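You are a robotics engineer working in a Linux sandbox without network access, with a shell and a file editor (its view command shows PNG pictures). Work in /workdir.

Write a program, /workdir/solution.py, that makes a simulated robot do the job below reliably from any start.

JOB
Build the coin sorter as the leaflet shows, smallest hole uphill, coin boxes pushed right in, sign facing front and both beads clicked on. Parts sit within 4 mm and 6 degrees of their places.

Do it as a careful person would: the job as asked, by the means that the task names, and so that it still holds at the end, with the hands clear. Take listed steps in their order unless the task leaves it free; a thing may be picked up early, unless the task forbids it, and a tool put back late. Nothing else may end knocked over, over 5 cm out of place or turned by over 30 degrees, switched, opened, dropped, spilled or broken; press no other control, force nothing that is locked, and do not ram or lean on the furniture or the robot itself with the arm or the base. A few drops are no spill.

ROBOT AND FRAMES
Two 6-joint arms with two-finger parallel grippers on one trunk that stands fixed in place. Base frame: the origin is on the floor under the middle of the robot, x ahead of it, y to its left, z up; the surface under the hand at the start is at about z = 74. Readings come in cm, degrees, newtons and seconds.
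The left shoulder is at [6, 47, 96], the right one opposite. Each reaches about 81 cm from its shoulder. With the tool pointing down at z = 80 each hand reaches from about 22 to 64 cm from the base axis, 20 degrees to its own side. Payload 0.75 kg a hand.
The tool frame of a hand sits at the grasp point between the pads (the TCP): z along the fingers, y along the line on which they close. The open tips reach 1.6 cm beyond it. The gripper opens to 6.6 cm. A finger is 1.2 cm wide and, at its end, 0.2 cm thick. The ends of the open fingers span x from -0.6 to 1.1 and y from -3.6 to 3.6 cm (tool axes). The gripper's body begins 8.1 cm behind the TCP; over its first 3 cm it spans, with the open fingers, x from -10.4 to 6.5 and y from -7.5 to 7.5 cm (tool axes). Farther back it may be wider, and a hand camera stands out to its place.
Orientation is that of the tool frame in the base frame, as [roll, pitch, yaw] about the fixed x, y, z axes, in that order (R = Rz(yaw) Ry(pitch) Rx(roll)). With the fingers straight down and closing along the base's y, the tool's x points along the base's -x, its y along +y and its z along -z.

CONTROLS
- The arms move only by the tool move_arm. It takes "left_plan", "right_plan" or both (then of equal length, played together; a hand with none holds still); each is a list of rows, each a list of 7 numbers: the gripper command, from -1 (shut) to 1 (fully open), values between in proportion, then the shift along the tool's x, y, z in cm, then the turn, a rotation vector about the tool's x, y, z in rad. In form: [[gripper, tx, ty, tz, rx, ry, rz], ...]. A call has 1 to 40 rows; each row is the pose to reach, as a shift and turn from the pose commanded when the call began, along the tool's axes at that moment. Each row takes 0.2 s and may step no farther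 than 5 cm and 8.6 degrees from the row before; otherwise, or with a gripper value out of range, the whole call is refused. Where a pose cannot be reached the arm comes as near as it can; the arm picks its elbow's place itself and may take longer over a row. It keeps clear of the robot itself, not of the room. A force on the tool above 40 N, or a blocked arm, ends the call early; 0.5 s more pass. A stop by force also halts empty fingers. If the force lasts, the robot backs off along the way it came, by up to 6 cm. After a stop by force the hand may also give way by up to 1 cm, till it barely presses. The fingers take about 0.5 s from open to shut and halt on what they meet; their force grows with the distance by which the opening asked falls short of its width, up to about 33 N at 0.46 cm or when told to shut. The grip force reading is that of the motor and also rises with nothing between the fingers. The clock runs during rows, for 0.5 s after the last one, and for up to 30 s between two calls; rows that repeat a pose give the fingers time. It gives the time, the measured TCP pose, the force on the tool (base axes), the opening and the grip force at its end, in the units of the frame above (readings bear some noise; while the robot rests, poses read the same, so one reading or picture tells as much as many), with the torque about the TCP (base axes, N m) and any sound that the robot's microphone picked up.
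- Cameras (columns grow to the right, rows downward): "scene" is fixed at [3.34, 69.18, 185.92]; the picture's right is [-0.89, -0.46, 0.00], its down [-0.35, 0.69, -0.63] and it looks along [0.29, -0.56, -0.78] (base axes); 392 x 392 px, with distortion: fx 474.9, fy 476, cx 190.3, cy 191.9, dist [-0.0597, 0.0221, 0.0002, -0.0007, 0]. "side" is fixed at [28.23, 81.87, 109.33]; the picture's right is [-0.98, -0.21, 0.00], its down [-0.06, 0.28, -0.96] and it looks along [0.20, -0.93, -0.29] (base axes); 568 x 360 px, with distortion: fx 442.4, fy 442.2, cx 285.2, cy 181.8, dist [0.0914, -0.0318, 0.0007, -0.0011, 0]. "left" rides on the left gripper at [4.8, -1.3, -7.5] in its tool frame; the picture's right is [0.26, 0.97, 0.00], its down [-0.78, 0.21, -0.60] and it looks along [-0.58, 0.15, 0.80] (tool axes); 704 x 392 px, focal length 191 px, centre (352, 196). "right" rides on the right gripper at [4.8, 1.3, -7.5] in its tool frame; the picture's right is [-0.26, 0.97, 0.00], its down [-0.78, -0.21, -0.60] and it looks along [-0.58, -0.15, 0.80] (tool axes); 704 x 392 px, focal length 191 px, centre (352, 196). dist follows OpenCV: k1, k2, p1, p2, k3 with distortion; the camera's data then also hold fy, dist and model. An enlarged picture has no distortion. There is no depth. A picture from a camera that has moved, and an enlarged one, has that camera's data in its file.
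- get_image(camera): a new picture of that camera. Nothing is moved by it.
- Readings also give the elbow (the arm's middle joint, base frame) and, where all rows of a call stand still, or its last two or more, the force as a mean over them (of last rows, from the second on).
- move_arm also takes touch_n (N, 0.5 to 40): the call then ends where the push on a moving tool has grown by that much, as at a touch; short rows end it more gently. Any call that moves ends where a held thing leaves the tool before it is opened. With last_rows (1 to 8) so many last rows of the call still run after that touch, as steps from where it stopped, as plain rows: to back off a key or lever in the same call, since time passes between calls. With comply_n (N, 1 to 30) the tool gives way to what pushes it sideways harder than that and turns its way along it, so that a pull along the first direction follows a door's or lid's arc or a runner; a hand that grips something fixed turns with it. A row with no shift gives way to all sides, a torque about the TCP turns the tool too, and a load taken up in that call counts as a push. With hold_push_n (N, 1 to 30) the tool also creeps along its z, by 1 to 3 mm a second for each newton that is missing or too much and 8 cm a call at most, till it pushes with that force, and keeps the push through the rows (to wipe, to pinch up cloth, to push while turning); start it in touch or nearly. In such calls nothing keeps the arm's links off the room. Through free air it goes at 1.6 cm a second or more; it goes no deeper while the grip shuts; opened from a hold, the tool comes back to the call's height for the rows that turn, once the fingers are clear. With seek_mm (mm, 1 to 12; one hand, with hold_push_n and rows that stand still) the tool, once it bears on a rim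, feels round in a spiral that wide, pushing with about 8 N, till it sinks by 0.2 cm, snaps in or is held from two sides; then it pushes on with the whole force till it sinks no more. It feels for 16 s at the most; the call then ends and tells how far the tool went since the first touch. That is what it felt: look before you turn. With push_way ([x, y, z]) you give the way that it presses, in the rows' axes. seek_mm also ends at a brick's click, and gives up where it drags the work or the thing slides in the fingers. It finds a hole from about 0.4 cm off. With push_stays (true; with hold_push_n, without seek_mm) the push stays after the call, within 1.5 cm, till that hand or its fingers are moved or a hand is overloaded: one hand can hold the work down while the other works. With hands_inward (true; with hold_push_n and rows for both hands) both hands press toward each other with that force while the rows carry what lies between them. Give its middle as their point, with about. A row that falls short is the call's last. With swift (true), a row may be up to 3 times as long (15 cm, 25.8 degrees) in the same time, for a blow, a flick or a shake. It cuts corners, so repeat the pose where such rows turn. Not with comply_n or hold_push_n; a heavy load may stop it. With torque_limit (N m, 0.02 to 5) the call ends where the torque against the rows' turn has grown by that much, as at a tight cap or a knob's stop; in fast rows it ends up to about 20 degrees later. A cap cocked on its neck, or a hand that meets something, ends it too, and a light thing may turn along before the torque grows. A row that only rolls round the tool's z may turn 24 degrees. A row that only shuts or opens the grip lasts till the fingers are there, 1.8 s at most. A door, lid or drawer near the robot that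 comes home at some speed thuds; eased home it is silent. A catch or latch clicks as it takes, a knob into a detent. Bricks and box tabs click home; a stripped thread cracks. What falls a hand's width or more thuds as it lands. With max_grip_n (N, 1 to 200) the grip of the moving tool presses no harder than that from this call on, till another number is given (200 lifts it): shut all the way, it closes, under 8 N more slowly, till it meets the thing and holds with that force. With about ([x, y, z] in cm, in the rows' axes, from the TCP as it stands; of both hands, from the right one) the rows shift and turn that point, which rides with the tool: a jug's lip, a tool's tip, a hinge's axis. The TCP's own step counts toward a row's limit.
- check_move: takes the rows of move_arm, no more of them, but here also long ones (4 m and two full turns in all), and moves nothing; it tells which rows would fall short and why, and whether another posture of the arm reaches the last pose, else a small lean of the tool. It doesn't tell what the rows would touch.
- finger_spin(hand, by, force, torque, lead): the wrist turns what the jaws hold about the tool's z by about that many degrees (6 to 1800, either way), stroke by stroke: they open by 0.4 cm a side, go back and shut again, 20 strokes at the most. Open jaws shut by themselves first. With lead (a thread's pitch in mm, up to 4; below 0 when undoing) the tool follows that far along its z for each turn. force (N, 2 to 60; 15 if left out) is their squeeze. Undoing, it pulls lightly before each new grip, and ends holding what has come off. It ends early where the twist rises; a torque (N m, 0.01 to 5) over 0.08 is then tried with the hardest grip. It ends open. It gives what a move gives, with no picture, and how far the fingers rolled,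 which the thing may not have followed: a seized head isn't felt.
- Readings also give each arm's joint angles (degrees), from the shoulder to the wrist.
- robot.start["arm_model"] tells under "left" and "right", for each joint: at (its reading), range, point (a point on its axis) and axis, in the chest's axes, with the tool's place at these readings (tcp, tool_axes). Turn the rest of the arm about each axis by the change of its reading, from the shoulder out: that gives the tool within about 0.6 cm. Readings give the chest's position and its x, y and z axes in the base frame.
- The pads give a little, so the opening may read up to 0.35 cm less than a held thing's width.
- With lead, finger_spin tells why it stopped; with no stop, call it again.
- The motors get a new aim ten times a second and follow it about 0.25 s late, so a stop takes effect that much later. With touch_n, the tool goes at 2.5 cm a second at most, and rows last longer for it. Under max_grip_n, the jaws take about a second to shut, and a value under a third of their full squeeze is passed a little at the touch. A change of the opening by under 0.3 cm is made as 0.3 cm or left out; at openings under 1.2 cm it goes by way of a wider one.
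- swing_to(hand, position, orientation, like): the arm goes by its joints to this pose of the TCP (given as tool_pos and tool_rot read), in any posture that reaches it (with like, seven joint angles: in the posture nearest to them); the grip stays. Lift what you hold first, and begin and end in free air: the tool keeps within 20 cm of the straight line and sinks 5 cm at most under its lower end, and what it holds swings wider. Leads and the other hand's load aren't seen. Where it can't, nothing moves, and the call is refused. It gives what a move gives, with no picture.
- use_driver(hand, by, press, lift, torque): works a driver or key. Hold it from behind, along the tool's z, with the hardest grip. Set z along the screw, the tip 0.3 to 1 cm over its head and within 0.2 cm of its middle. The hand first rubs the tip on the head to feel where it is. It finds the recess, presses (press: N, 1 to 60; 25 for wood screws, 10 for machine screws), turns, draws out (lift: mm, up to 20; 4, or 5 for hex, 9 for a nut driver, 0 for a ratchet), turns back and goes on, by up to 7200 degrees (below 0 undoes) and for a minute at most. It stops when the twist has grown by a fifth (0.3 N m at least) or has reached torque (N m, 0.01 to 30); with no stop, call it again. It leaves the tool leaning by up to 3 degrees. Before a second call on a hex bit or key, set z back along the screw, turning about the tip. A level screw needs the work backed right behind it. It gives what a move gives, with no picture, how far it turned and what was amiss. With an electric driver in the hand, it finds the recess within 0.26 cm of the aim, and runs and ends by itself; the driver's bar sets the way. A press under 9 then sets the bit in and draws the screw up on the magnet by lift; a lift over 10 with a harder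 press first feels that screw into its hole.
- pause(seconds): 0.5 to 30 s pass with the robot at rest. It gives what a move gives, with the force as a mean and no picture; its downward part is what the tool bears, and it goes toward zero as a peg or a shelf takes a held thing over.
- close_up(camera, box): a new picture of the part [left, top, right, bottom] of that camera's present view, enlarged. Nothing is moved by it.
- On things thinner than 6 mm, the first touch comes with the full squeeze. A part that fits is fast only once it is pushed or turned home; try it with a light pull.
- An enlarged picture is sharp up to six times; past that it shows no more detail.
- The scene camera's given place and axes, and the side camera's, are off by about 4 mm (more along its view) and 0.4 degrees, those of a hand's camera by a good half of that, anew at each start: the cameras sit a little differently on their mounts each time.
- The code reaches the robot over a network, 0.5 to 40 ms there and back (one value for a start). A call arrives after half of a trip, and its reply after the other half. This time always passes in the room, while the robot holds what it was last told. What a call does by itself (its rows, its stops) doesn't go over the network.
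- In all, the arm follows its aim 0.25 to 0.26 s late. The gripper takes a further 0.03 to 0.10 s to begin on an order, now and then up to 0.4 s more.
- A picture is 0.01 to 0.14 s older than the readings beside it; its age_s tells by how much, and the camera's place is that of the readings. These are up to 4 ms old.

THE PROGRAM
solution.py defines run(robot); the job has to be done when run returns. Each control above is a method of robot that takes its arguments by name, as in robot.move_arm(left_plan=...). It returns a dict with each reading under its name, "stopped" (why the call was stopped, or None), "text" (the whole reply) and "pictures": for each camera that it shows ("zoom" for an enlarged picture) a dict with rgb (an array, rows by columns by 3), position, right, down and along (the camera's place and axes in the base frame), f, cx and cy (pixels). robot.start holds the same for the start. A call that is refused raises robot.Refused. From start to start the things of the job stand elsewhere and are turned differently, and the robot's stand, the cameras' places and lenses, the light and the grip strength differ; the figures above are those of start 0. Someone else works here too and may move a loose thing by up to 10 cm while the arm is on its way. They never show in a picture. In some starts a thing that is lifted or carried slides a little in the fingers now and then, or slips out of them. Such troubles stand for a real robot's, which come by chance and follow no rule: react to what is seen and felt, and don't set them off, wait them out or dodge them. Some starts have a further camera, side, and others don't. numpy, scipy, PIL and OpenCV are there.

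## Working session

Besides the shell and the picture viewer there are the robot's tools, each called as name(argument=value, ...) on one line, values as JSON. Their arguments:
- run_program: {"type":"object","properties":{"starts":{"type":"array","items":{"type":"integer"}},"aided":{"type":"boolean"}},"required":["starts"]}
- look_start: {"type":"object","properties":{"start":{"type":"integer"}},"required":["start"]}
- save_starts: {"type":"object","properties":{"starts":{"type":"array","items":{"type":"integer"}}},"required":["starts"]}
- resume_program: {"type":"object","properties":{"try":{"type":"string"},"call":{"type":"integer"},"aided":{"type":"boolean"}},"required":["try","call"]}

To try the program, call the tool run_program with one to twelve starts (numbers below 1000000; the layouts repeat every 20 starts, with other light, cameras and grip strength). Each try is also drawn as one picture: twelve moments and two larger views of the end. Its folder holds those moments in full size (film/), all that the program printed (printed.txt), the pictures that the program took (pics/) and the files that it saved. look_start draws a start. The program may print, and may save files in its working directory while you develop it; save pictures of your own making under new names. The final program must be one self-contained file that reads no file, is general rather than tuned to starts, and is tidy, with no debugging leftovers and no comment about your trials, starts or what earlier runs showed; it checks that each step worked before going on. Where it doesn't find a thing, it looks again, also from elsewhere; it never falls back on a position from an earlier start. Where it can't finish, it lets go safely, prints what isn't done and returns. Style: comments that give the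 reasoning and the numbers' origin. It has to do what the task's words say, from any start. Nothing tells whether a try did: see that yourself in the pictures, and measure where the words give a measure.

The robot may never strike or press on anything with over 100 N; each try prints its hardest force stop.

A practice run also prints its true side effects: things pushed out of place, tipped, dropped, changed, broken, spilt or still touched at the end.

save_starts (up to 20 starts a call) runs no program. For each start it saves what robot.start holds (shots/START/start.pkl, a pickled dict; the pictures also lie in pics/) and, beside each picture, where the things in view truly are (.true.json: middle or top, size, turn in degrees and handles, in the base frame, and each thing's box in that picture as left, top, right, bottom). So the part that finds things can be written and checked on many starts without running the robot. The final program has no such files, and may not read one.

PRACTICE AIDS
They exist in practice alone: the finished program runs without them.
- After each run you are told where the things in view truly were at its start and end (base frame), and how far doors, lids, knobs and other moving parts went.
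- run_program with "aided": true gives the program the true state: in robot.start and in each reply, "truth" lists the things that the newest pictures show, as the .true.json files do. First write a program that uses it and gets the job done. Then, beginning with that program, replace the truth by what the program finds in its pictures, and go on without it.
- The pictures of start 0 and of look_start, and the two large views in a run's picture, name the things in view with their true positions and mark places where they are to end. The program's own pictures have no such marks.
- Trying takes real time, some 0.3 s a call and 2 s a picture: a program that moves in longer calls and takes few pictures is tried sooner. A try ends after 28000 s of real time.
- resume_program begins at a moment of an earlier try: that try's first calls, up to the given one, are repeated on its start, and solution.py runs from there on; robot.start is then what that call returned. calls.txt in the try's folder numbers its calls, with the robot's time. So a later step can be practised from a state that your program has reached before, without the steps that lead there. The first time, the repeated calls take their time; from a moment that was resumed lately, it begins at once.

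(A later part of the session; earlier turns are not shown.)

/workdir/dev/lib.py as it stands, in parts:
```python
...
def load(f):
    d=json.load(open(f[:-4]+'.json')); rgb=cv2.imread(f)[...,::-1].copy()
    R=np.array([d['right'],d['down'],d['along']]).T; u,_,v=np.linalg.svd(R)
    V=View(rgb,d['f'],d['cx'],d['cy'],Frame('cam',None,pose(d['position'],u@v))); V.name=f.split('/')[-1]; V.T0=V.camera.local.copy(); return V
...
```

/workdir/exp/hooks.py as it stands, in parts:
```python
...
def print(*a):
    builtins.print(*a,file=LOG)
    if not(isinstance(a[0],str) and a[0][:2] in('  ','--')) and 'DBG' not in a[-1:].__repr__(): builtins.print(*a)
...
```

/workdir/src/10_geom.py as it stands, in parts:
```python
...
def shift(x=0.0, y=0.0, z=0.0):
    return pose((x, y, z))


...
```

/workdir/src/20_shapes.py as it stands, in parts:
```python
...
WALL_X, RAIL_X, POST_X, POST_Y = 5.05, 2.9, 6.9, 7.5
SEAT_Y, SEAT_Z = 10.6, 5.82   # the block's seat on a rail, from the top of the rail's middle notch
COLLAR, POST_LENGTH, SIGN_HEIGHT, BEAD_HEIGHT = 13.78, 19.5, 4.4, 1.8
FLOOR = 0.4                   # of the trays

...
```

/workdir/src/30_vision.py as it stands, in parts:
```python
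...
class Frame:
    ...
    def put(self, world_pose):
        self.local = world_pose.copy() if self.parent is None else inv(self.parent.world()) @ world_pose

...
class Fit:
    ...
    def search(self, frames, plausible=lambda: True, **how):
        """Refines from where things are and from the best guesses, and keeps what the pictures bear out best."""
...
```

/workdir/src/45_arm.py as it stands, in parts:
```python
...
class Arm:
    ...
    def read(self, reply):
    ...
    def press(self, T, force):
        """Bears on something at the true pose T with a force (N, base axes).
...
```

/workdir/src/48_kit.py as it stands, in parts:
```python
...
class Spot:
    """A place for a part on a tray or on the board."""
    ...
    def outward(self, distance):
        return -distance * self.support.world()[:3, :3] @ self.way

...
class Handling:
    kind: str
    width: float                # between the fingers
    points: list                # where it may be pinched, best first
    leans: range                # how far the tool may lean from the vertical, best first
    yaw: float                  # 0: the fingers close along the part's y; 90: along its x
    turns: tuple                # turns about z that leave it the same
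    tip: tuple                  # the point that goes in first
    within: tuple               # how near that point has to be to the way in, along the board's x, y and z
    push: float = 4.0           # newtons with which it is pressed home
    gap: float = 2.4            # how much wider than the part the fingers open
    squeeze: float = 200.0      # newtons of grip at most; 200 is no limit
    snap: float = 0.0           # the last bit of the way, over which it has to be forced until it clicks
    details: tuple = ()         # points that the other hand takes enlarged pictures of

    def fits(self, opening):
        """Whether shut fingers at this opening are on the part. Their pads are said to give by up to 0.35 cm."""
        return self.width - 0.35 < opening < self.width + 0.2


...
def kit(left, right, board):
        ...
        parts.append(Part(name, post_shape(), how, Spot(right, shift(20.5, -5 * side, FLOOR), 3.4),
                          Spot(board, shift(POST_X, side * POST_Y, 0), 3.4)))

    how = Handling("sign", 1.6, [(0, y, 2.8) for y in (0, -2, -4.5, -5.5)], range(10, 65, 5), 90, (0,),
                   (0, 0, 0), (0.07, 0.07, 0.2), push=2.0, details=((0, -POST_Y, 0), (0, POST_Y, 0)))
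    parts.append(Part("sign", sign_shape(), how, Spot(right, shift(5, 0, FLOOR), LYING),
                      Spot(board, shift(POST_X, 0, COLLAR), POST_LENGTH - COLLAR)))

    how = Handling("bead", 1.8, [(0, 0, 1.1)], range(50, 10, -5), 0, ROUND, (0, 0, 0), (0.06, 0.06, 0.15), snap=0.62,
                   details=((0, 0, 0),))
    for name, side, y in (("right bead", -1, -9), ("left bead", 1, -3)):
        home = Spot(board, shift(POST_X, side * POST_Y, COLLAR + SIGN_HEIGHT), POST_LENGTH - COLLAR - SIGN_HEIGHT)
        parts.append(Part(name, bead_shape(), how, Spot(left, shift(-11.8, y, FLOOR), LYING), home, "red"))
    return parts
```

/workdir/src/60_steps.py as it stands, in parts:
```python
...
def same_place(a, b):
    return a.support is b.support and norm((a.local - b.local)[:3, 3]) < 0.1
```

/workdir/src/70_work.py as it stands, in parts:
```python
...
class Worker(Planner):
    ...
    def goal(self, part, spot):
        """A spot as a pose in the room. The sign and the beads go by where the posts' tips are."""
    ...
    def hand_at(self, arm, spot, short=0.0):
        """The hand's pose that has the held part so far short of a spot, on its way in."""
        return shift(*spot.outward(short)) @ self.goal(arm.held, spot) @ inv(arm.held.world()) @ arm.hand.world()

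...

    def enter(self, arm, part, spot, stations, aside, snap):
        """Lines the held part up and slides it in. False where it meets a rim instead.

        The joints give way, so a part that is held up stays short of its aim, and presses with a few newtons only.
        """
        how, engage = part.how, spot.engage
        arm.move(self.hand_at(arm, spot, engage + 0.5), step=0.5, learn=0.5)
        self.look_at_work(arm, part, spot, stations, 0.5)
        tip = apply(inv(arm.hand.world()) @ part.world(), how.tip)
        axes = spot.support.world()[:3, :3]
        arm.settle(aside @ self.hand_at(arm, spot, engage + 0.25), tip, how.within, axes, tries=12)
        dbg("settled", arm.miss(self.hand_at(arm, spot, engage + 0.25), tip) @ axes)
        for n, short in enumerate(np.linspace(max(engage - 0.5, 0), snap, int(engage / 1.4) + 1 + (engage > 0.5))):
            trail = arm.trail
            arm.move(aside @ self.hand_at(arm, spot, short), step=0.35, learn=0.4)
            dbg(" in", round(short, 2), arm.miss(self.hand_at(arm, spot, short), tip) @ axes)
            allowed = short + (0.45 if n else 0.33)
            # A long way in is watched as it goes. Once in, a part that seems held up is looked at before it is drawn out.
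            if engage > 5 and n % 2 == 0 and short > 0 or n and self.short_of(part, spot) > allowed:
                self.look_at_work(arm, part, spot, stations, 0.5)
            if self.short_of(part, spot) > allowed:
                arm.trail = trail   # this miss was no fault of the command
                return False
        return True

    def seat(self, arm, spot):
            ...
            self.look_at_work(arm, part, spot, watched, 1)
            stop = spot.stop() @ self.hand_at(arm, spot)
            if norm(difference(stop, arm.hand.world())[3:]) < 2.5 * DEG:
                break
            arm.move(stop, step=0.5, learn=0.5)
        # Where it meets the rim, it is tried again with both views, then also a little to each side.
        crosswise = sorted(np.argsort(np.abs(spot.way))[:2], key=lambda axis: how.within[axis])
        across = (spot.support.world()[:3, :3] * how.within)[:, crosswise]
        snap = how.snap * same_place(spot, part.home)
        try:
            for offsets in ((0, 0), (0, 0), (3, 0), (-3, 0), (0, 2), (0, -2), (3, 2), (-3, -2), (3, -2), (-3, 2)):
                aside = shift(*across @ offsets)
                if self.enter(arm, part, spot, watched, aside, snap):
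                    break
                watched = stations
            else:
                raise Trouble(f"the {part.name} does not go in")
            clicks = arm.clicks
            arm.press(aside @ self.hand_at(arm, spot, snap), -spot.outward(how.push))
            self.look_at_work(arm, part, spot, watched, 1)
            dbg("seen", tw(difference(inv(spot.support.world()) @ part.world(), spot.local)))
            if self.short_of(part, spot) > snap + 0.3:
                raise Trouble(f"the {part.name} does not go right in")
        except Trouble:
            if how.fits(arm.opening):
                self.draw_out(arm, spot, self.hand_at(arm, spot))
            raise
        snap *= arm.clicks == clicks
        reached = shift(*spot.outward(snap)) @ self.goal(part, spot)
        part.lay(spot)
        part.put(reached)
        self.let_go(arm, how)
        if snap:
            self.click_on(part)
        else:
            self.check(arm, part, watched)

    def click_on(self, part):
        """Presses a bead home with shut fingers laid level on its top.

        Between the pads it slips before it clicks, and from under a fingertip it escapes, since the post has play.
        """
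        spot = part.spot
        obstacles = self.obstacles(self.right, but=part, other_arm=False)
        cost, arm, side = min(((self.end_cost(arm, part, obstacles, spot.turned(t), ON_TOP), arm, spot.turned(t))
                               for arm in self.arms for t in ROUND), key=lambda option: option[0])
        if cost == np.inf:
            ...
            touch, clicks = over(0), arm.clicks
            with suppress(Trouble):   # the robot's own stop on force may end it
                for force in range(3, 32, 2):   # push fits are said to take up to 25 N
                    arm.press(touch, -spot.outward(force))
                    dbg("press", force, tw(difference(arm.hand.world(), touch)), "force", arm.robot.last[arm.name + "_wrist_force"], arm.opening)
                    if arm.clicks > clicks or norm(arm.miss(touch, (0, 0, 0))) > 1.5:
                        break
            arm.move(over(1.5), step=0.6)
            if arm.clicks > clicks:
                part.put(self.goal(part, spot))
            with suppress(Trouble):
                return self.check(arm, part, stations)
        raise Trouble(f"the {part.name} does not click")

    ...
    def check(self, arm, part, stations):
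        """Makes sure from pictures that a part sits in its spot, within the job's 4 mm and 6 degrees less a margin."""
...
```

View /workdir/pics/b.png

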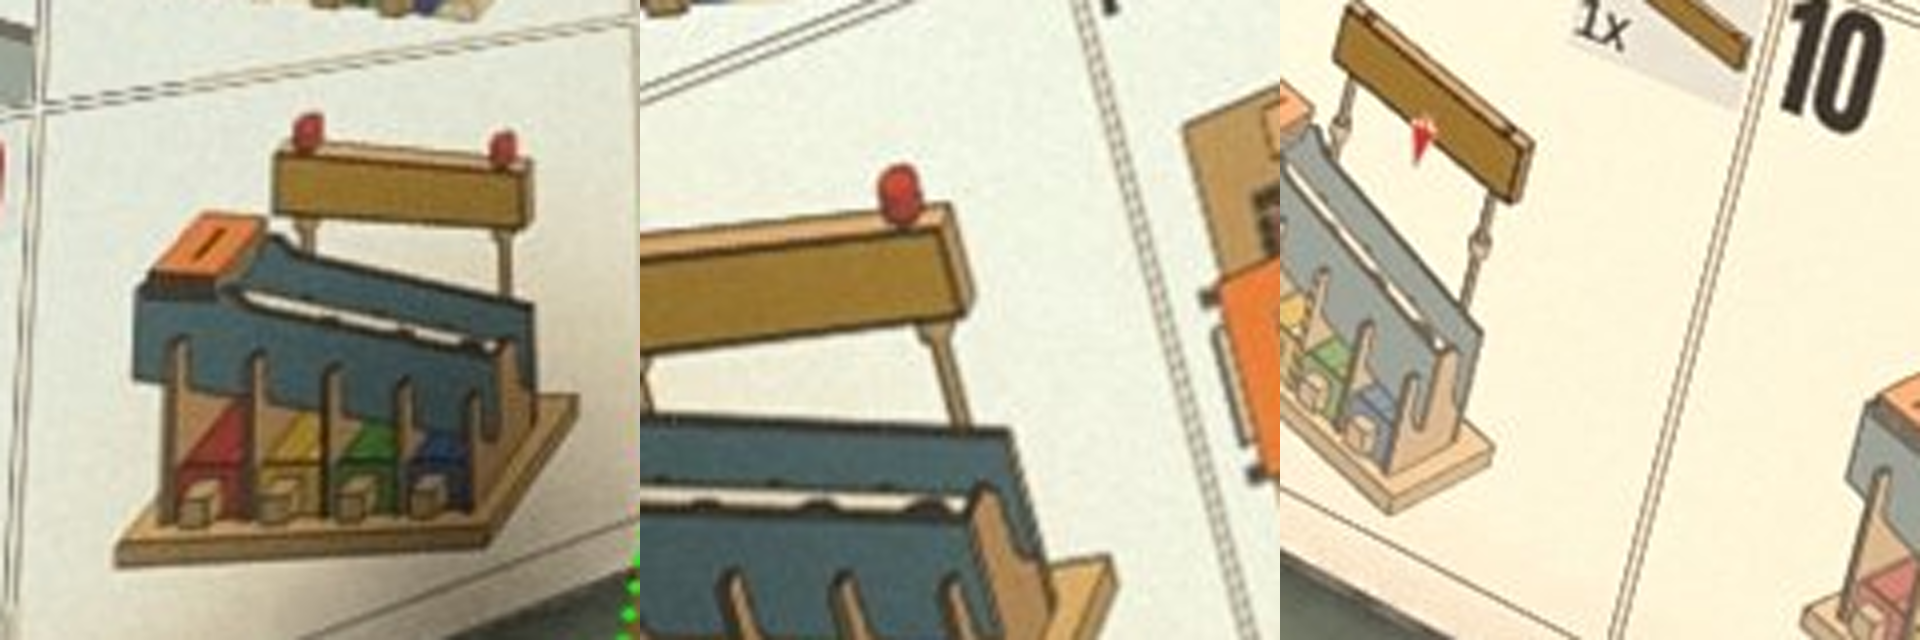

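```bash
cd /workdir
python3 - <<'E'
p='src/70_work.py'; s=open(p).read()
s=s.replace("        snap = how.snap * same_place(spot, part.home)\n","        clicks = arm.clicks\n")
s=s.replace("watched, aside, snap):","watched, aside):").replace("stations, aside, snap):","stations, aside):")
s=s.replace("np.linspace(max(engage - 0.5, 0), snap,","np.linspace(max(engage - 0.5, 0), 0,")
s=s.replace("""            clicks = arm.clicks
            arm.press(aside @ self.hand_at(arm, spot, snap),""","""            arm.press(aside @ self.hand_at(arm, spot),""")
s=s.replace("> snap + 0.3:","> 0.3:")
s=s.replace("""        snap *= arm.clicks == clicks
        reached = shift(*spot.outward(snap)) @ self.goal(part, spot)
""","""        reached = self.goal(part, spot)
""")
s=s.replace("""        if snap:
            self.click_on(part)
        else:
            self.check(arm, part, watched)
""","""        self.check(arm, part, watched)
        if how.kind == "bead" and same_place(spot, part.home) and arm.clicks == clicks:
            self.click_on(part)
""")
s=s.replace("""            if arm.clicks > clicks:
                part.put(self.goal(part, spot))
            with suppress(Trouble):
                return self.check(arm, part, stations)
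""","""            if arm.clicks > clicks:
                return
""")
s=s.replace("Presses a bead home with shut fingers laid level on its top.","Presses on a bead, with shut fingers laid level on its top, until it is heard to click.")
open(p,'w').write(s)
p='src/48_kit.py'; s=open(p).read()
s=s.replace("    snap: float = 0.0           # the last bit of the way, over which it has to be forced until it clicks\n","")
s=s.replace("(0.06, 0.06, 0.15), snap=0.62,\n","(0.06, 0.06, 0.15),\n")
s=s.replace("home = Spot(board, shift(POST_X, side * POST_Y, COLLAR + SIGN_HEIGHT), POST_LENGTH - COLLAR - SIGN_HEIGHT)","home = Spot(board, shift(POST_X, side * POST_Y, POST_LENGTH - BEAD_HOLE), BEAD_HOLE)")
open(p,'w').write(s)
p='src/20_shapes.py'; s=open(p).read()
s=s.replace("COLLAR, POST_LENGTH, SIGN_HEIGHT, BEAD_HEIGHT = 13.78, 19.5, 4.4, 1.8\n","COLLAR, POST_LENGTH, SIGN_HEIGHT = 13.78, 19.5, 4.4\nBEAD_HEIGHT, BEAD_HOLE = 1.8, 0.77   # a bead's hole is shallow, so it stays 5 mm above the sign\n")
open(p,'w').write(s)
E
grep -n "snap" src/*.py; sed -n '/def seat/,/def look_at(/p' src/70_work.py; awk '/== sign/{f=1} /== right bead/{f=0} f' runs/030_start12/log.txt | grep -v bearing | cut -c1-190 | head -90
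```

```text
src/45_arm.py:128:            self.clicks += "snap" in reply["text"] or "click" in reply["text"]
    def seat(self, arm, spot):
        """Carries the held part to a spot, sets it in, lets go and looks whether it sits."""
        part, how = arm.held, arm.held.how
        inside = self.hand_at(arm, spot)
        poses = [spot.stop() @ inside, self.hand_at(arm, spot, spot.engage), inside, inside @ shift(z=-BACK)]
        self.make_way(arm, poses)
        self.travel(arm, poses[0])
        stations = self.stations(arm, part, spot, poses)
        watched = stations if how.details else stations[:1]
        # A part that has swung in the fingers is first set straight, well short of the way in.
        for _ in range(4):
            self.look_at_work(arm, part, spot, watched, 1)
            stop = spot.stop() @ self.hand_at(arm, spot)
            if norm(difference(stop, arm.hand.world())[3:]) < 2.5 * DEG:
                break
            arm.move(stop, step=0.5, learn=0.5)
        # Where it meets the rim, it is tried again with both views, then also a little to each side.
        crosswise = sorted(np.argsort(np.abs(spot.way))[:2], key=lambda axis: how.within[axis])
        across = (spot.support.world()[:3, :3] * how.within)[:, crosswise]
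        clicks = arm.clicks
        try:
            for offsets in ((0, 0), (0, 0), (3, 0), (-3, 0), (0, 2), (0, -2), (3, 2), (-3, -2), (3, -2), (-3, 2)):
                aside = shift(*across @ offsets)
                if self.enter(arm, part, spot, watched, aside):
                    break
                watched = stations
            else:
                raise Trouble(f"the {part.name} does not go in")
            arm.press(aside @ self.hand_at(arm, spot), -spot.outward(how.push))
            self.look_at_work(arm, part, spot, watched, 1)
            dbg("seen", tw(difference(inv(spot.support.world()) @ part.world(), spot.local)))
            if self.short_of(part, spot) > 0.3:
                raise Trouble(f"the {part.name} does not go right in")
        except Trouble:
            if how.fits(arm.opening):
                self.draw_out(arm, spot, self.hand_at(arm, spot))
            raise
        reached = self.goal(part, spot)
        part.lay(spot)
        part.put(reached)
        self.let_go(arm, how)
        self.check(arm, part, watched)
        if how.kind == "bead" and same_place(spot, part.home) and arm.clicks == clicks:
            self.click_on(part)

    def click_on(self, part):
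        """Presses on a bead, with shut fingers laid level on its top, until it is heard to click.

        Between the pads it slips before it clicks, and from under a fingertip it escapes, since the post has play.
        """
        spot = part.spot
        obstacles = self.obstacles(self.right, but=part, other_arm=False)
        cost, arm, side = min(((self.end_cost(arm, part, obstacles, spot.turned(t), ON_TOP), arm, spot.turned(t))
                               for arm in self.arms for t in ROUND), key=lambda option: option[0])
        if cost == np.inf:
            raise Trouble(f"no arm can press on the {part.name}")

        def over(height):
            return pose(part.world()[:3, 3] + spot.outward(height), side.world()[:3, :3]) @ ON_TOP

        poses = [over(3), over(0)]
        dbg("click_on", arm.name, arm.joints_for(poses[1]) / DEG)
        self.make_way(arm, poses)
        arm.set_opening(0)
        self.travel(arm, poses[0])
        stations = self.stations(arm, part, spot, poses)[:1]
        self.look_at(arm, part, stations)
        for _ in range(3):
            arm.move(over(1), step=0.6, learn=0.5)
            self.look_at(arm, part, stations)
            arm.settle(over(0.3), (0, 0, 0), 0.15)
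            touch, clicks = over(0), arm.clicks
            with suppress(Trouble):   # the robot's own stop on force may end it
                for force in range(3, 32, 2):   # push fits are said to take up to 25 N
                    arm.press(touch, -spot.outward(force))
                    dbg("press", force, tw(difference(arm.hand.world(), touch)), "force", arm.robot.last[arm.name + "_wrist_force"], arm.opening)
                    if arm.clicks > clicks or norm(arm.miss(touch, (0, 0, 0))) > 1.5:
                        break
            arm.move(over(1.5), step=0.6)
            if arm.clicks > clicks:
                return
        raise Trouble(f"the {part.name} does not click")

    def look_at(self, arm, part, stations):
== sign right lean 50 [ 0.  -2.   2.8] to [ 6.9   0.   13.78]
  #486 locate sign 0.77/482 right h[-0.  0.01 -0.02 0.04 -0.05 0.02] sign[ 0.03 -0.03 0.03 -0.  -0.04 -0.32] sign 0.94/161
  #488 locate sign 0.85/319 right h[-0.  -0.  -0.  -0.04 0.06 0.02] sign[-0.03 0.08 0.03 0.36 0.33 0.3 ] sign 0.94/151
pinch miss [0.02 0.02 0.07]
opening 1.5
stations [array([-17.21,  18.74,  14.86]), array([-3.54, 27.41, 12.42])]
  #491 search sign 0.77/1387 right h[ 0.17 -0.07 0.01 -0.28 -0.33 1.57] pads[ 0.15 -0.01 -0.17 0.4  0.08 -0.04] sign 0.75/1181
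  #492 work sign 0.85/3436 right h[-0.08 0.04 0.05 0.05 0.13 -0.23] pads[-0.02 0.01 0.02 0.48 -0.09 -0.31] sign 0.81/1188
  #495 search sign 0.62/1403 right h[ 0.03 -0.1  0.05 -0.39 -0.1  0.11] pads[ 0.05 -0.01 -0.02 0.59 0.34 0.1 ] sign 0.58/1199
  #496 search sign 0.62/1401 right h[ 0.  -0.  -0.  -0.  0.02 0.04] pads[-0.  -0.01 0.  0.59 -0.02 0.06] sign 0.58/1196
  #497 work sign 0.80/3618 right h[-0.02 0.03 0.03 0.12 0.01 -0.06] pads[-0.07 -0.05 0.03 0.14 -0.47 -0.48] sign 0.64/1197
settled [-0.05  0.06  0.  ]
 in 5.22 [ 0.11 -0.01 -0.12]
  #500 work sign 0.82/3983 right h[-0.05 0.05 -0.08 0.24 0.31 0.01] pads[ 0.01 0.  0.01 0.42 0.13 -0.13] sign 0.71/1230
 in 4.18 [0.02 0.13 0.69]
  #503 work sign 0.83/3972 right h[ 0.07 0.  0.  -0.07 -0.14 0.09] pads[ 0.02 -0.04 -0.  0.06 -1.37 -0.6 ] sign 0.75/1199
  #506 search sign 0.61/1404 right h[ 0.34 -0.01 0.18 -0.14 -1.36 0.23] pads[ 0.13 -0.02 0.03 -0.12 1.51 0.24] sign 0.57/1201
  #507 search sign 0.61/1407 right h[ 0.06 0.  -0.07 0.01 -0.21 -0.09] pads[-0.05 -0.02 0.07 -0.15 0.19 0.33] sign 0.58/1203
  #508 work sign 0.78/3645 right h[ 0.02 -0.06 0.08 -0.28 -0.18 -0.11] pads[ 0.07 -0.  -0.07 0.09 -0.16 -0.05] sign 0.61/1221
settled [ 0.07 -0.02 -0.11]
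 in 5.22 [0.14 0.05 0.05]
  #511 search sign 0.79/1407 right h[-0.33 0.03 -0.25 -0.02 1.33 -0.18] pads[-0.13 -0.01 0.  0.43 -1.28 0.1 ] sign 0.77/1193
  #512 work sign 0.86/3944 right h[-0.04 0.04 0.03 0.13 0.12 0.01] pads[ 0.02 0.  -0.02 0.48 0.  -0.09] sign 0.81/1178
  #515 work sign 0.84/3765 right h[ 0.07 -0.02 0.07 0.18 -0.31 0.07] pads[ 0.02 0.01 -0.03 0.14 -0.03 -0.18] sign 0.77/1223
settled [ 0.23  0.05 -0.03]
 in 5.22 [ 0.32 -0.13 -0.12]
  #518 work sign 0.82/3919 right h[-0.09 -0.01 0.01 -0.28 0.18 -0.13] pads[-0.  -0.06 -0.03 -0.07 -0.46 -0.35] sign 0.76/1229
 in 4.18 [0.33 0.42 0.63]
  #521 work sign 0.81/3984 right h[-0.08 -0.04 -0.12 0.32 0.53 0.04] pads[-0.07 0.01 0.06 0.28 0.6 -0.12] sign 0.79/1234
  #524 search sign 0.63/1423 right h[ 0.05 0.03 -0.13 0.11 -0.22 -0.3 ] pads[-0.14 0.01 0.14 -0.47 -0.23 -0.02] sign 0.60/1218
  #525 search sign 0.63/1429 right h[ 0.01 -0.  -0.01 -0.02 -0.07 -0.04] pads[-0.  0.01 0.01 -0.49 0.05 0.05] sign 0.59/1221
  #526 work sign 0.78/3829 right h[-0.01 -0.03 0.05 -0.15 0.11 0.09] pads[ 0.06 0.01 -0.09 -0.38 -0.16 0.05] sign 0.60/1212
settled [-0.23  0.05 -0.  ]
 in 5.22 [-0.23  0.1   0.2 ]
  #529 work sign 0.84/3937 right h[-0.05 0.08 -0.04 0.04 0.35 0.28] pads[ 0.03 0.  -0.03 0.28 0.23 -0.04] sign 0.80/1240
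 in 4.18 [-0.17  0.3   0.9 ]
  #532 search sign 0.75/1480 right h[ 0.19 -0.06 0.09 -0.15 -0.73 -0.06] pads[ 0.07 0.  -0.03 0.14 1.47 -0.21] sign 0.74/1260
  #533 work sign 0.85/3928 right h[-0.12 0.01 -0.02 0.03 0.47 -0.19] pads[-0.06 0.01 0.04 0.23 -0.16 -0.32] sign 0.81/1241
  #536 work sign 0.84/3719 right h[ 0.07 -0.03 0.08 0.1 -0.27 0.19] pads[ 0.05 0.  -0.02 0.02 0.33 -0.19] sign 0.78/1177
settled [-0.    0.19 -0.04]
 in 5.22 [0.04 0.24 0.13]
  #539 search sign 0.76/1398 right h[-0.02 0.01 0.1 -0.38 -0.21 0.12] pads[ 0.08 -0.08 -0.07 0.15 -2.49 -0.34] sign 0.74/1177
  #540 work sign 0.84/3897 right h[-0.1 -0.02 -0.02 -0.07 0.35 -0.3 ] pads[-0.06 0.01 0.02 0.21 -0.24 -0.18] sign 0.77/1178
 in 4.18 [0.21 0.37 1.06]
  #543 search sign 0.67/1420 right h[ 0.13 0.13 0.12 0.66 -0.52 0.16] pads[ 0.27 -0.1 -0.12 0.2 -1.58 -0.18] sign 0.63/1178
  #544 work sign 0.84/3931 right h[-0.16 -0.01 -0.11 0.14 0.8  0.16] pads[-0.21 -0.07 0.13 -0.32 -1.07 -0.36] sign 0.78/1187
  #547 work sign 0.82/3867 right h[ 0.01 -0.04 -0.05 -0.2  0.02 0.04] pads[ 0.  -0.09 -0.  -0.09 -0.04 -0.21] sign 0.79/1229
settled [ 0.03 -0.2  -0.11]
 in 5.22 [-0.02 -0.21 -0.06]
  #550 search sign 0.72/1478 right h[-0.12 -0.03 -0.23 0.11 0.57 -0.19] pads[-0.17 0.01 0.08 0.23 -0.36 -0.1 ] sign 0.70/1234
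  #551 work sign 0.84/3939 right h[ 0.14 -0.06 0.06 -0.29 -0.52 0.2 ] pads[ 0.07 0.01 -0.04 0.28 0.37 -0.1 ] sign 0.79/1229
 in 4.18 [0.03 0.02 0.48]
  #554 search sign 0.76/1439 right h[ 0.13 -0.01 0.13 -0.12 -0.61 0.08] pads[ 0.04 -0.02 0.05 0.19 -2.58 -0.64] sign 0.74/1190
  #555 work sign 0.84/3955 right h[-0.04 -0.04 0.02 -0.17 0.06 -0.31] pads[-0.03 0.02 -0.01 0.19 -0.21 -0.31] sign 0.77/1187
 in 3.13 [ 0.16 -0.03  0.83]
  #558 search sign 0.73/1412 right h[-0.06 0.06 -0.04 0.2  0.33 0.15] pads[ 0.22 -0.  -0.16 0.16 -5.66 -0.14] sign 0.70/1137
  #559 work sign 0.79/4199 right h[-0.03 -0.  -0.08 0.01 0.21 0.05] pads[-0.11 0.02 0.06 0.33 -0.21 -0.17] sign 0.70/1154
  #562 work sign 0.85/3898 right h[ 0.02 -0.12 0.06 -0.04 -0.28 -0.05] pads[ 0.03 -0.  0.03 0.09 0.28 -0.14] sign 0.79/1220
settled [0.18 0.14 0.1 ]
 in 5.22 [0.25 0.08 0.03]
  #565 work sign 0.84/4067 right h[-0.07 -0.01 -0.09 0.04 0.16 0.05] pads[-0.04 -0.01 0.03 0.2 -0.06 -0.01] sign 0.80/1256
 in 4.18 [0.21 0.25 0.95]
  #568 work sign 0.85/4064 right h[ 0.05 0.04 0.07 -0.17 -0.28 0.01] pads[-0.01 -0.01 0.05 0.11 0.23 -0.19] sign 0.80/1263
  #571 search sign 0.65/1742 right h[ 0.02 -0.08 -0.09 0.13 0.18 0.22] pads[-0.05 0.02 0.  0.16 -0.  -0.25] sign 0.57/1268
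  #572 search sign 0.65/1746 right h[-0.  -0.  0.  -0.01 0.01 0. ] pads[ 0.  0.02 -0.  0.15 -0.01 -0.25] sign 0.57/1272
  #573 work sign 0.77/3985 right h[ 0.03 0.01 -0.  0.05 -0.06 0.05] pads[-0.02 0.03 0.02 0.19 0.02 -0.36] sign 0.58/1266
settled [-0.19 -0.17  0.11]
 in 5.22 [-0.19 -0.1   0.11]
  #576 work sign 0.82/3942 right h[-0.06 -0.04 0.07 -0.18 0.16 -0. ] pads[-0.06 0.01 0.06 -0.41 -0.78 -0.28] sign 0.74/1251
 in 4.18 [-0.1  -0.16 -0.12]
 in 3.13 [-0.04 -0.21  0.21]
  #579 work sign 0.85/4386 right h[ 0.13 0.05 -0.06 -0.04 -0.07 0.17] pads[ 0.08 -0.02 -0.02 0.06 0.78 -0.04] sign 0.83/1294
 in 2.09 [-0.27 -0.1   0.07]
 in 1.04 [-0.28 -0.14  0.07]
  #582 work sign 0.82/4655 right h[ 0.07 -0.  0.  -0.17 0.04 0.05] pads[-0.01 -0.02 0.01 -0.23 -0.16 0.21] sign 0.75/1242
 in 0.0 [-0.16 -0.12  0.17]
  #585 search sign 0.75/1541 right h[-0.1  0.09 -0.05 0.53 0.52 -0.09] pads[-0.03 -0.01 -0.04 -0.23 -0.18 0.12] sign 0.72/1234
  #586 work sign 0.84/4862 right h[ 0.06 0.  0.03 -0.11 -0.37 0.08] pads[ 0.07 -0.02 -0.01 -0.1  0.4  0.04] sign 0.83/1223
seen [-0.51 -0.42 0.08 -0.07 -0.64 -0.51]
  #591 check sign 0.59/5742 right h[ 0.06 -0.06 -0.01 -0.19 -0.15 0.19] sign[-0.03 -0.09 -0.04 0.06 0.73 0.31] sign 0.13/1558
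  #592 elsewhere sign 0.77/1504 sign[ 0.6  0.61 0.16 -0.07 -0.17 0.43] sign 0.77/1504
left at [ 0.62 0.54 0.11 -0.01 0.56 0.19] 0.7743232689610539
Mishap: the sign does not sit right.
  #593 find board 0.86/694 board[-0.23 0.35 -0.  -0.  -0.  0.08] right h[-0.05 -0.02 -0.12 -0.33 0.01 0.16]
  #594 again sign 0.89/303 sign[-0.03 0.04 0.16 -0.78 0.98 -1.49] sign 0.89/303
== sign right lean 55 [ 0.  -2.   2.8] to [ 6.9   0.   13.78]
  #596 locate sign 0.81/573 right h[ 0.12 -0.13 -0.04 -0.46 -0.27 0.11] sign[ 0.05 -0.06 0.  0.55 -0.92 0.77] sign 0.77/126
  #598 locate sign 0.79/404 right h[ 0.02 0.  0.03 -0.01 -0.08 0.04] sign[-0.01 0.03 0.  0.27 -0.07 0.04] sign 0.87/108
pinch miss [0.11 0.   0.17]
opening 1.5
```

```bash
cd /workdir && cat > dev/t15.py <<'E'
import sys,re,pickle,glob,numpy as np
np.set_printoptions(precision=2,suppress=True,linewidth=200,floatmode='fixed',sign=' ')
inv=np.linalg.inv
for pat in sys.argv[1:]:
 for d in sorted(glob.glob('/workdir/runs/%s*'%pat)):
    try: L=open(d+'/log.txt').read()
    except Exception: continue
    if '== sign' not in L: continue
    L=L[L.index('== sign'):].split('bead')[0].split('\n'); print(d,L[0]); last=''
    for l in L:
        if l.startswith((' in','settled')): last=l
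        m=re.search(r'#(\d+) work sign',l)
        if m and last.startswith((' in 5.2',' in 4.1',' in 3.1')):
            rec=pickle.load(open(d+'/fit%03d.pkl'%int(m.group(1)),'rb')); F=dict(rec['views'][-1][2]); B=inv(F['board']); S=B@F['sign']; out=[]
            for name,y in (('left post',7.5),('right post',-7.5)):
                P=B@F[name]; tip=(P@[0,0,18.5,1])[:3]; hole=(S@[0,y,0,1])[:3]
                out+=['lean',tip[:2]-[6.9,y],'hole-tip',(hole-tip)[:2],'z %.2f |'%hole[2]]
            print('  #'+m.group(1),last[:8],*out); last=''
E
python3 dev/t15.py 028 030 | cut -c1-170 | head -120
```

```text
/workdir/runs/028_start4 == sign right lean 50 [ 0.  -2.   2.8] to [ 6.9   0.   13.78]
  #413  in 5.22 lean [ 0.07  0.03] hole-tip [-0.10 -0.03] z 18.82 | lean [-0.15 -0.08] hole-tip [-0.06  0.08] z 18.87 |
  #415  in 3.13 lean [ 0.07  0.03] hole-tip [ 0.01 -0.00] z 16.94 | lean [-0.13 -0.06] hole-tip [-0.02  0.09] z 16.98 |
/workdir/runs/028_start5 == sign right lean 50 [ 0.  -2.   2.8] to [ 6.9   0.   13.78]
  #396  in 5.22 lean [ 0.04  0.00] hole-tip [-0.15 -0.02] z 18.86 | lean [ 0.41  0.07] hole-tip [-0.06 -0.08] z 18.87 |
  #398  in 4.18 lean [ 0.02 -0.01] hole-tip [ 0.09  0.01] z 19.75 | lean [ 0.44  0.07] hole-tip [ 0.02 -0.07] z 19.91 |
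  #400  in 5.22 lean [ 0.02 -0.02] hole-tip [-0.01 -0.00] z 19.00 | lean [ 0.43  0.09] hole-tip [ 0.03 -0.10] z 19.02 |
  #402  in 4.18 lean [ 0.23  0.12] hole-tip [ 0.41 -0.34] z 19.76 | lean [ 0.49  0.12] hole-tip [ 0.28 -0.33] z 20.15 |
  #404  in 5.22 lean [ 0.26  0.11] hole-tip [ 0.22 -0.09] z 18.93 | lean [ 0.47  0.14] hole-tip [ 0.21 -0.12] z 18.97 |
  #406  in 4.18 lean [ 0.24  0.14] hole-tip [ 0.14 -0.16] z 19.98 | lean [ 0.44  0.13] hole-tip [ 0.15 -0.16] z 20.00 |
  #408  in 5.22 lean [ 0.27  0.24] hole-tip [-0.31  0.08] z 19.49 | lean [ 0.35  0.14] hole-tip [-0.11  0.18] z 19.26 |
  #412  in 5.22 lean [ 0.11  0.10] hole-tip [ 0.15  0.23] z 19.45 | lean [ 0.23  0.14] hole-tip [ 0.19  0.18] z 19.30 |
  #416  in 5.22 lean [ 0.04 -0.05] hole-tip [-0.06 -0.00] z 19.07 | lean [ 0.15  0.11] hole-tip [-0.04 -0.16] z 19.04 |
  #419  in 4.18 lean [ 0.04 -0.05] hole-tip [ 0.05 -0.02] z 19.58 | lean [ 0.09  0.02] hole-tip [ 0.16 -0.08] z 20.24 |
  #421  in 5.22 lean [ 0.07  0.06] hole-tip [ 0.31  0.19] z 19.56 | lean [ 0.07  0.01] hole-tip [ 0.19  0.25] z 19.18 |
  #425  in 5.22 lean [ 0.05 -0.01] hole-tip [-0.25 -0.11] z 18.93 | lean [ 0.01 -0.02] hole-tip [-0.22 -0.10] z 18.84 |
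  #427  in 4.18 lean [ 0.05 -0.02] hole-tip [ 0.05 -0.06] z 20.12 | lean [ 0.08 -0.04] hole-tip [ 0.01 -0.03] z 20.24 |
  #429  in 5.22 lean [ 0.06 -0.03] hole-tip [ 0.15 -0.15] z 18.82 | lean [ 0.07 -0.03] hole-tip [ 0.11 -0.15] z 18.81 |
  #431  in 4.18 lean [ 0.07 -0.02] hole-tip [ 0.10 -0.02] z 20.03 | lean [ 0.09 -0.05] hole-tip [ 0.07  0.01] z 19.99 |
  #433  in 5.22 lean [ 0.02 -0.04] hole-tip [-0.23  0.17] z 19.09 | lean [ 0.07 -0.04] hole-tip [-0.21  0.17] z 19.04 |
  #437  in 4.18 lean [ 0.06 -0.02] hole-tip [-0.25 -0.09] z 21.39 | lean [ 0.04  0.00] hole-tip [-0.20 -0.11] z 21.38 |
  #441  in 5.22 lean [ 0.06 -0.03] hole-tip [-0.05  0.02] z 18.98 | lean [ 0.06 -0.02] hole-tip [-0.04  0.01] z 19.00 |
  #443  in 3.13 lean [ 0.09 -0.08] hole-tip [ 0.05 -0.09] z 17.00 | lean [ 0.06 -0.03] hole-tip [ 0.02 -0.14] z 17.08 |
/workdir/runs/028_start7 == sign right lean 50 [ 0.  -2.   2.8] to [ 6.9   0.   13.78]
  #376  in 5.22 lean [ 0.04  0.06] hole-tip [ 0.10  0.01] z 18.92 | lean [ 0.10  0.05] hole-tip [ 0.12  0.02] z 18.92 |
  #378  in 3.13 lean [ 0.02  0.04] hole-tip [-0.03  0.01] z 16.89 | lean [ 0.08  0.04] hole-tip [-0.02  0.01] z 16.86 |
/workdir/runs/028_start9 == sign right lean 45 [ 0.  -2.   2.8] to [ 6.9   0.   13.78]
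  #438  in 5.22 lean [ 0.10  0.08] hole-tip [ 0.02  0.05] z 19.33 | lean [ 0.08  0.03] hole-tip [-0.02  0.09] z 19.25 |
  #441  in 4.18 lean [ 0.07 -0.08] hole-tip [ 0.10  0.08] z 19.92 | lean [ 0.14  0.11] hole-tip [-0.07 -0.11] z 19.65 |
  #443  in 5.22 lean [ 0.07 -0.02] hole-tip [-0.04  0.17] z 19.29 | lean [ 0.11  0.11] hole-tip [ 0.04  0.04] z 19.17 |
  #446  in 4.18 lean [ 0.05 -0.07] hole-tip [ 0.08  0.02] z 20.05 | lean [ 0.10  0.12] hole-tip [ 0.04 -0.16] z 19.82 |
  #448  in 5.22 lean [ 0.07 -0.06] hole-tip [ 0.10  0.19] z 19.26 | lean [ 0.07  0.10] hole-tip [ 0.19  0.03] z 19.19 |
  #451  in 4.18 lean [ 0.04 -0.07] hole-tip [ 0.13  0.08] z 20.20 | lean [ 0.11  0.15] hole-tip [-0.01 -0.14] z 19.89 |
  #453  in 5.22 lean [ 0.05 -0.12] hole-tip [-0.23  0.32] z 19.43 | lean [ 0.21  0.27] hole-tip [-0.25 -0.07] z 19.45 |
  #457  in 5.22 lean [ 0.06 -0.12] hole-tip [-0.02  0.42] z 19.29 | lean [ 0.24  0.23] hole-tip [-0.07  0.07] z 19.42 |
  #461  in 5.22 lean [ 0.06 -0.04] hole-tip [ 0.08  0.06] z 19.24 | lean [ 0.01  0.09] hole-tip [ 0.32 -0.06] z 19.18 |
  #463  in 4.18 lean [ 0.08 -0.05] hole-tip [-0.08 -0.09] z 19.72 | lean [ 0.01  0.02] hole-tip [-0.10 -0.16] z 19.75 |
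  #465  in 5.22 lean [ 0.09 -0.08] hole-tip [ 0.21  0.35] z 19.33 | lean [ 0.02  0.08] hole-tip [ 0.21  0.19] z 19.40 |
  #470  in 5.22 lean [ 0.15 -0.01] hole-tip [-0.30 -0.01] z 19.25 | lean [ 0.02  0.05] hole-tip [-0.22 -0.08] z 19.40 |
  #472  in 4.18 lean [ 0.19 -0.02] hole-tip [-0.22 -0.12] z 19.44 | lean [-0.03  0.01] hole-tip [-0.00 -0.14] z 19.97 |
  #474  in 5.22 lean [ 0.14 -0.03] hole-tip [ 0.33 -0.07] z 18.95 | lean [-0.02 -0.01] hole-tip [ 0.23 -0.09] z 18.97 |
  #476  in 4.18 lean [ 0.10 -0.06] hole-tip [ 0.12 -0.12] z 19.89 | lean [-0.01 -0.02] hole-tip [ 0.08 -0.15] z 20.30 |
  #479  in 5.22 lean [ 0.14 -0.08] hole-tip [-0.16  0.31] z 19.35 | lean [ 0.12  0.07] hole-tip [-0.25  0.16] z 19.46 |
  #487  in 5.22 lean [ 0.16  0.02] hole-tip [-0.05  0.12] z 19.33 | lean [-0.10  0.14] hole-tip [ 0.01  0.01] z 19.16 |
  #490  in 4.18 lean [ 0.12 -0.12] hole-tip [ 0.06  0.17] z 20.22 | lean [-0.05  0.18] hole-tip [-0.11 -0.12] z 19.82 |
  #492  in 5.22 lean [ 0.13 -0.05] hole-tip [-0.09  0.30] z 19.33 | lean [-0.08  0.23] hole-tip [ 0.02  0.02] z 19.12 |
  #495  in 4.18 lean [ 0.12 -0.14] hole-tip [ 0.10  0.10] z 20.23 | lean [-0.01  0.24] hole-tip [-0.01 -0.28] z 19.98 |
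  #497  in 5.22 lean [ 0.14 -0.06] hole-tip [ 0.14  0.25] z 19.29 | lean [-0.02  0.23] hole-tip [ 0.21 -0.04] z 19.22 |
  #500  in 4.18 lean [ 0.11 -0.15] hole-tip [ 0.13  0.26] z 20.12 | lean [ 0.07  0.24] hole-tip [-0.02 -0.12] z 19.85 |
  #502  in 5.22 lean [ 0.13 -0.15] hole-tip [-0.28  0.30] z 19.31 | lean [ 0.04  0.26] hole-tip [-0.15 -0.11] z 19.42 |
  #506  in 5.22 lean [ 0.09 -0.15] hole-tip [ 0.06  0.40] z 19.48 | lean [ 0.00  0.14] hole-tip [-0.03  0.11] z 19.41 |
  #510  in 5.22 lean [ 0.11 -0.16] hole-tip [-0.04  0.09] z 19.47 | lean [-0.02  0.12] hole-tip [-0.01 -0.18] z 19.41 |
  #514  in 5.22 lean [ 0.11 -0.17] hole-tip [ 0.18  0.40] z 19.31 | lean [-0.02  0.13] hole-tip [ 0.16  0.10] z 19.39 |
  #518  in 5.22 lean [ 0.12 -0.18] hole-tip [-0.03  0.24] z 19.58 | lean [ 0.02  0.14] hole-tip [-0.18 -0.08] z 19.39 |
  #522  in 5.22 lean [ 0.09 -0.16] hole-tip [ 0.27 -0.06] z 18.99 | lean [-0.07  0.06] hole-tip [ 0.25 -0.28] z 18.97 |
  #524  in 4.18 lean [ 0.13 -0.15] hole-tip [ 0.18  0.06] z 20.08 | lean [-0.09  0.07] hole-tip [ 0.09 -0.15] z 20.09 |
  #526  in 5.22 lean [ 0.14 -0.18] hole-tip [-0.21  0.49] z 19.48 | lean [-0.03  0.15] hole-tip [-0.31  0.17] z 19.39 |
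  #534  in 5.22 lean [ 0.14 -0.17] hole-tip [ 0.06  0.22] z 19.43 | lean [-0.05  0.12] hole-tip [-0.05 -0.07] z 19.36 |
  #538  in 5.22 lean [ 0.17 -0.19] hole-tip [ 0.09  0.36] z 19.25 | lean [ 0.02  0.14] hole-tip [-0.01  0.03] z 19.35 |
  #541  in 4.18 lean [ 0.12 -0.18] hole-tip [ 0.04  0.01] z 19.54 | lean [-0.10  0.10] hole-tip [ 0.18 -0.26] z 19.95 |
  #543  in 5.22 lean [ 0.14 -0.17] hole-tip [ 0.25  0.25] z 19.32 | lean [-0.11  0.16] hole-tip [ 0.27 -0.07] z 19.33 |
  #545  in 4.18 lean [ 0.13 -0.17] hole-tip [-0.10  0.06] z 19.60 | lean [-0.11  0.11] hole-tip [-0.07 -0.21] z 20.11 |
  #547  in 5.22 lean [ 0.14 -0.18] hole-tip [-0.06  0.30] z 19.23 | lean [-0.04  0.20] hole-tip [-0.21 -0.07] z 19.36 |
  #549  in 4.18 lean [ 0.15 -0.17] hole-tip [-0.03 -0.06] z 19.29 | lean [-0.10  0.11] hole-tip [ 0.08 -0.34] z 19.79 |
  #551  in 5.22 lean [ 0.15 -0.19] hole-tip [-0.01  0.42] z 19.38 | lean [-0.07  0.17] hole-tip [-0.07  0.07] z 19.34 |
  #555  in 5.22 lean [ 0.16 -0.18] hole-tip [ 0.19  0.06] z 19.16 | lean [-0.10  0.14] hole-tip [ 0.11 -0.25] z 19.30 |
  #557  in 4.18 lean [ 0.15 -0.15] hole-tip [-0.08 -0.04] z 19.60 | lean [-0.12  0.12] hole-tip [-0.08 -0.30] z 20.08 |
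  #560  in 5.22 lean [ 0.32  0.01] hole-tip [ 0.15  0.23] z 19.20 | lean [-0.13  0.09] hole-tip [ 0.30  0.15] z 19.34 |
  #562  in 4.18 lean [ 0.18 -0.15] hole-tip [ 0.10 -0.01] z 19.41 | lean [-0.10  0.10] hole-tip [-0.11 -0.25] z 20.03 |
  #565  in 5.22 lean [ 0.25 -0.16] hole-tip [-0.11  0.09] z 19.21 | lean [-0.06  0.15] hole-tip [-0.14 -0.22] z 19.34 |
  #567  in 4.18 lean [ 0.18 -0.21] hole-tip [-0.04  0.02] z 19.47 | lean [-0.08  0.13] hole-tip [-0.04 -0.31] z 19.93 |
  #569  in 5.22 lean [ 0.16 -0.14] hole-tip [ 0.40 -0.08] z 18.79 | lean [-0.11  0.12] hole-tip [ 0.25 -0.34] z 18.76 |
  #571  in 4.18 lean [ 0.19 -0.17] hole-tip [-0.13  0.12] z 20.07 | lean [-0.10  0.12] hole-tip [-0.09 -0.17] z 20.11 |
  #573  in 5.22 lean [ 0.20 -0.19] hole-tip [-0.15  0.38] z 19.45 | lean [-0.05  0.13] hole-tip [-0.24  0.06] z 19.36 |
  #582  in 5.22 lean [ 0.22 -0.19] hole-tip [ 0.04  0.31] z 19.50 | lean [-0.04  0.16] hole-tip [-0.05 -0.04] z 19.41 |
  #586  in 5.22 lean [ 0.21 -0.21] hole-tip [ 0.03  0.34] z 19.50 | lean [-0.02  0.23] hole-tip [-0.09 -0.09] z 19.39 |
  #590  in 5.22 lean [ 0.22 -0.21] hole-tip [ 0.41  0.23] z 19.26 | lean [ 0.04  0.18] hole-tip [ 0.18 -0.15] z 19.37 |
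  #592  in 4.18 lean [ 0.22 -0.18] hole-tip [-0.15  0.12] z 19.84 | lean [-0.10  0.12] hole-tip [ 0.08 -0.18] z 20.24 |
  #594  in 5.22 lean [ 0.22 -0.20] hole-tip [-0.05  0.29] z 19.49 | lean [-0.02  0.20] hole-tip [-0.24 -0.10] z 19.42 |
  #598  in 5.22 lean [ 0.23 -0.20] hole-tip [ 0.08  0.47] z 19.46 | lean [-0.12  0.20] hole-tip [ 0.03  0.08] z 19.40 |
  #602  in 5.22 lean [ 0.22 -0.18] hole-tip [ 0.17  0.04] z 19.17 | lean [-0.18  0.17] hole-tip [ 0.20 -0.30] z 19.10 |
  #604  in 4.18 lean [ 0.22 -0.19] hole-tip [ 0.13  0.06] z 20.15 | lean [-0.10  0.18] hole-tip [ 0.00 -0.30] z 20.29 |
  #606  in 5.22 lean [ 0.24 -0.22] hole-tip [ 0.28  0.51] z 19.58 | lean [ 0.00  0.23] hole-tip [ 0.20  0.06] z 19.40 |
  #610  in 5.22 lean [ 0.25 -0.24] hole-tip [ 0.03  0.21] z 19.52 | lean [ 0.02  0.26] hole-tip [-0.20 -0.27] z 19.40 |
  #614  in 5.22 lean [ 0.26 -0.17] hole-tip [ 0.39 -0.02] z 18.95 | lean [-0.12  0.17] hole-tip [ 0.30 -0.35] z 18.93 |
  #616  in 4.18 lean [ 0.25 -0.20] hole-tip [ 0.06  0.24] z 20.15 | lean [-0.12  0.14] hole-tip [-0.01 -0.10] z 20.17 |
  #618  in 5.22 lean [ 0.23 -0.20] hole-tip [-0.12  0.42] z 19.58 | lean [-0.13  0.19] hole-tip [-0.19  0.04] z 19.42 |
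  #626  in 5.22 lean [ 0.26 -0.22] hole-tip [ 0.06  0.23] z 19.46 | lean [-0.13  0.20] hole-tip [-0.01 -0.19] z 19.40 |
  #630  in 5.22 lean [ 0.26 -0.25] hole-tip [ 0.21  0.39] z 19.55 | lean [-0.03  0.31] hole-tip [-0.03 -0.16] z 19.41 |
  #634  in 5.22 lean [ 0.27 -0.22] hole-tip [ 0.37  0.27] z 19.47 | lean [-0.10  0.23] hole-tip [ 0.19 -0.17] z 19.38 |
  #638  in 5.22 lean [ 0.26 -0.23] hole-tip [-0.06  0.32] z 19.48 | lean [-0.11  0.24] hole-tip [-0.18 -0.14] z 19.38 |
  #642  in 5.22 lean [ 0.27 -0.26] hole-tip [ 0.08  0.44] z 19.52 | lean [-0.09  0.28] hole-tip [-0.08 -0.10] z 19.38 |
  #647  in 5.22 lean [ 0.28 -0.28] hole-tip [-0.03  0.26] z 19.52 | lean [-0.11  0.28] hole-tip [-0.10 -0.29] z 19.36 |
  #651  in 5.22 lean [ 0.28 -0.27] hole-tip [ 0.32  0.48] z 19.45 | lean [-0.12  0.23] hole-tip [ 0.22 -0.01] z 19.37 |
  #655  in 5.22 lean [ 0.26 -0.26] hole-tip [ 0.05  0.18] z 19.42 | lean [-0.06  0.26] hole-tip [-0.22 -0.33] z 19.36 |
  #659  in 5.22 lean [ 0.26 -0.14] hole-tip [ 0.20 -0.00] z 18.93 | lean [-0.24  0.25] hole-tip [ 0.26 -0.39] z 18.92 |
  #661  in 4.18 lean [ 0.33 -0.11] hole-tip [-0.12  0.04] z 20.17 | lean [-0.21  0.22] hole-tip [-0.07 -0.28] z 20.46 |
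  #663  in 5.22 lean [ 0.28 -0.26] hole-tip [-0.04  0.63] z 19.50 | lean [-0.13  0.28] hole-tip [-0.29  0.11] z 19.38 |
  #671  in 5.22 lean [ 0.26 -0.26] hole-tip [ 0.24  0.31] z 19.42 | lean [-0.15  0.27] hole-tip [ 0.01 -0.20] z 19.33 |
  #676  in 5.22 lean [ 0.27 -0.26] hole-tip [ 0.23  0.30] z 19.43 | lean [-0.13  0.28] hole-tip [ 0.08 -0.23] z 19.33 |
  #680  in 5.22 lean [ 0.29 -0.28] hole-tip [ 0.24  0.32] z 19.38 | lean [-0.16  0.27] hole-tip [ 0.22 -0.23] z 19.31 |
  #684  in 5.22 lean [ 0.26 -0.27] hole-tip [ 0.00  0.31] z 19.37 | lean [-0.15  0.25] hole-tip [-0.12 -0.20] z 19.33 |
  #688  in 5.22 lean [ 0.26 -0.28] hole-tip [ 0.09  0.45] z 19.36 | lean [-0.14  0.28] hole-tip [ 0.02 -0.10] z 19.32 |
  #693  in 5.22 lean [ 0.27 -0.27] hole-tip [ 0.06  0.20] z 19.34 | lean [-0.20  0.27] hole-tip [-0.00 -0.34] z 19.34 |
  #698  in 5.22 lean [ 0.27 -0.29] hole-tip [ 0.30  0.46] z 19.44 | lean [-0.19  0.28] hole-tip [ 0.17 -0.10] z 19.31 |
  #702  in 5.22 lean [ 0.28 -0.27] hole-tip [-0.15  0.14] z 19.27 | lean [-0.21  0.24] hole-tip [-0.25 -0.36] z 19.30 |
  #704  in 4.18 lean [ 0.28 -0.27] hole-tip [-0.18  0.17] z 19.53 | lean [-0.20  0.26] hole-tip [-0.11 -0.35] z 19.99 |
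  #706  in 5.22 lean [ 0.25 -0.22] hole-tip [ 0.24 -0.02] z 18.72 | lean [-0.35  0.25] hole-tip [ 0.31 -0.49] z 18.75 |
  #708  in 4.18 lean [ 0.27 -0.11] hole-tip [ 0.06 -0.02] z 20.08 | lean [-0.44  0.33] hole-tip [ 0.08 -0.44] z 20.08 |
  #710  in 5.22 lean [ 0.25 -0.27] hole-tip [-0.15  0.68] z 19.48 | lean [-0.40  0.41] hole-tip [-0.28  0.03] z 19.34 |
/workdir/runs/030_start10 == sign right lean 50 [ 0.  -2.   2.8] to [ 6.9   0.   13.78]
  #481  in 5.22 lean [ 0.12 -0.08] hole-tip [-0.10  0.15] z 18.96 | lean [-0.25 -0.16] hole-tip [-0.16  0.23] z 19.06 |
  #484  in 3.13 lean [ 0.05 -0.07] hole-tip [ 0.06 -0.10] z 16.54 | lean [-0.18 -0.01] hole-tip [-0.00 -0.16] z 16.43 |
/workdir/runs/030_start12 == sign right lean 50 [ 0.  -2.   2.8] to [ 6.9   0.   13.78]
  #500  in 5.22 lean [-0.00  0.05] hole-tip [ 0.05  0.16] z 18.75 | lean [-0.23  0.28] hole-tip [-0.09 -0.06] z 18.87 |
  #503  in 4.18 lean [-0.02  0.13] hole-tip [ 0.04  0.16] z 18.69 | lean [-0.24  0.31] hole-tip [ 0.03 -0.01] z 18.18 |
  #512  in 5.22 lean [-0.01  0.05] hole-tip [ 0.15  0.33] z 19.68 | lean [-0.31  0.28] hole-tip [-0.05  0.11] z 19.69 |
  #518  in 5.22 lean [ 0.06 -0.02] hole-tip [ 0.23  0.12] z 18.79 | lean [-0.29  0.36] hole-tip [ 0.32 -0.25] z 18.73 |
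  #521  in 4.18 lean [ 0.19  0.02] hole-tip [ 0.15  0.70] z 18.74 | lean [-0.32  0.52] hole-tip [ 0.05  0.21] z 18.74 |
  #529  in 5.22 lean [ 0.04  0.01] hole-tip [-0.19  0.23] z 18.96 | lean [-0.44  0.26] hole-tip [-0.24 -0.01] z 19.06 |
```

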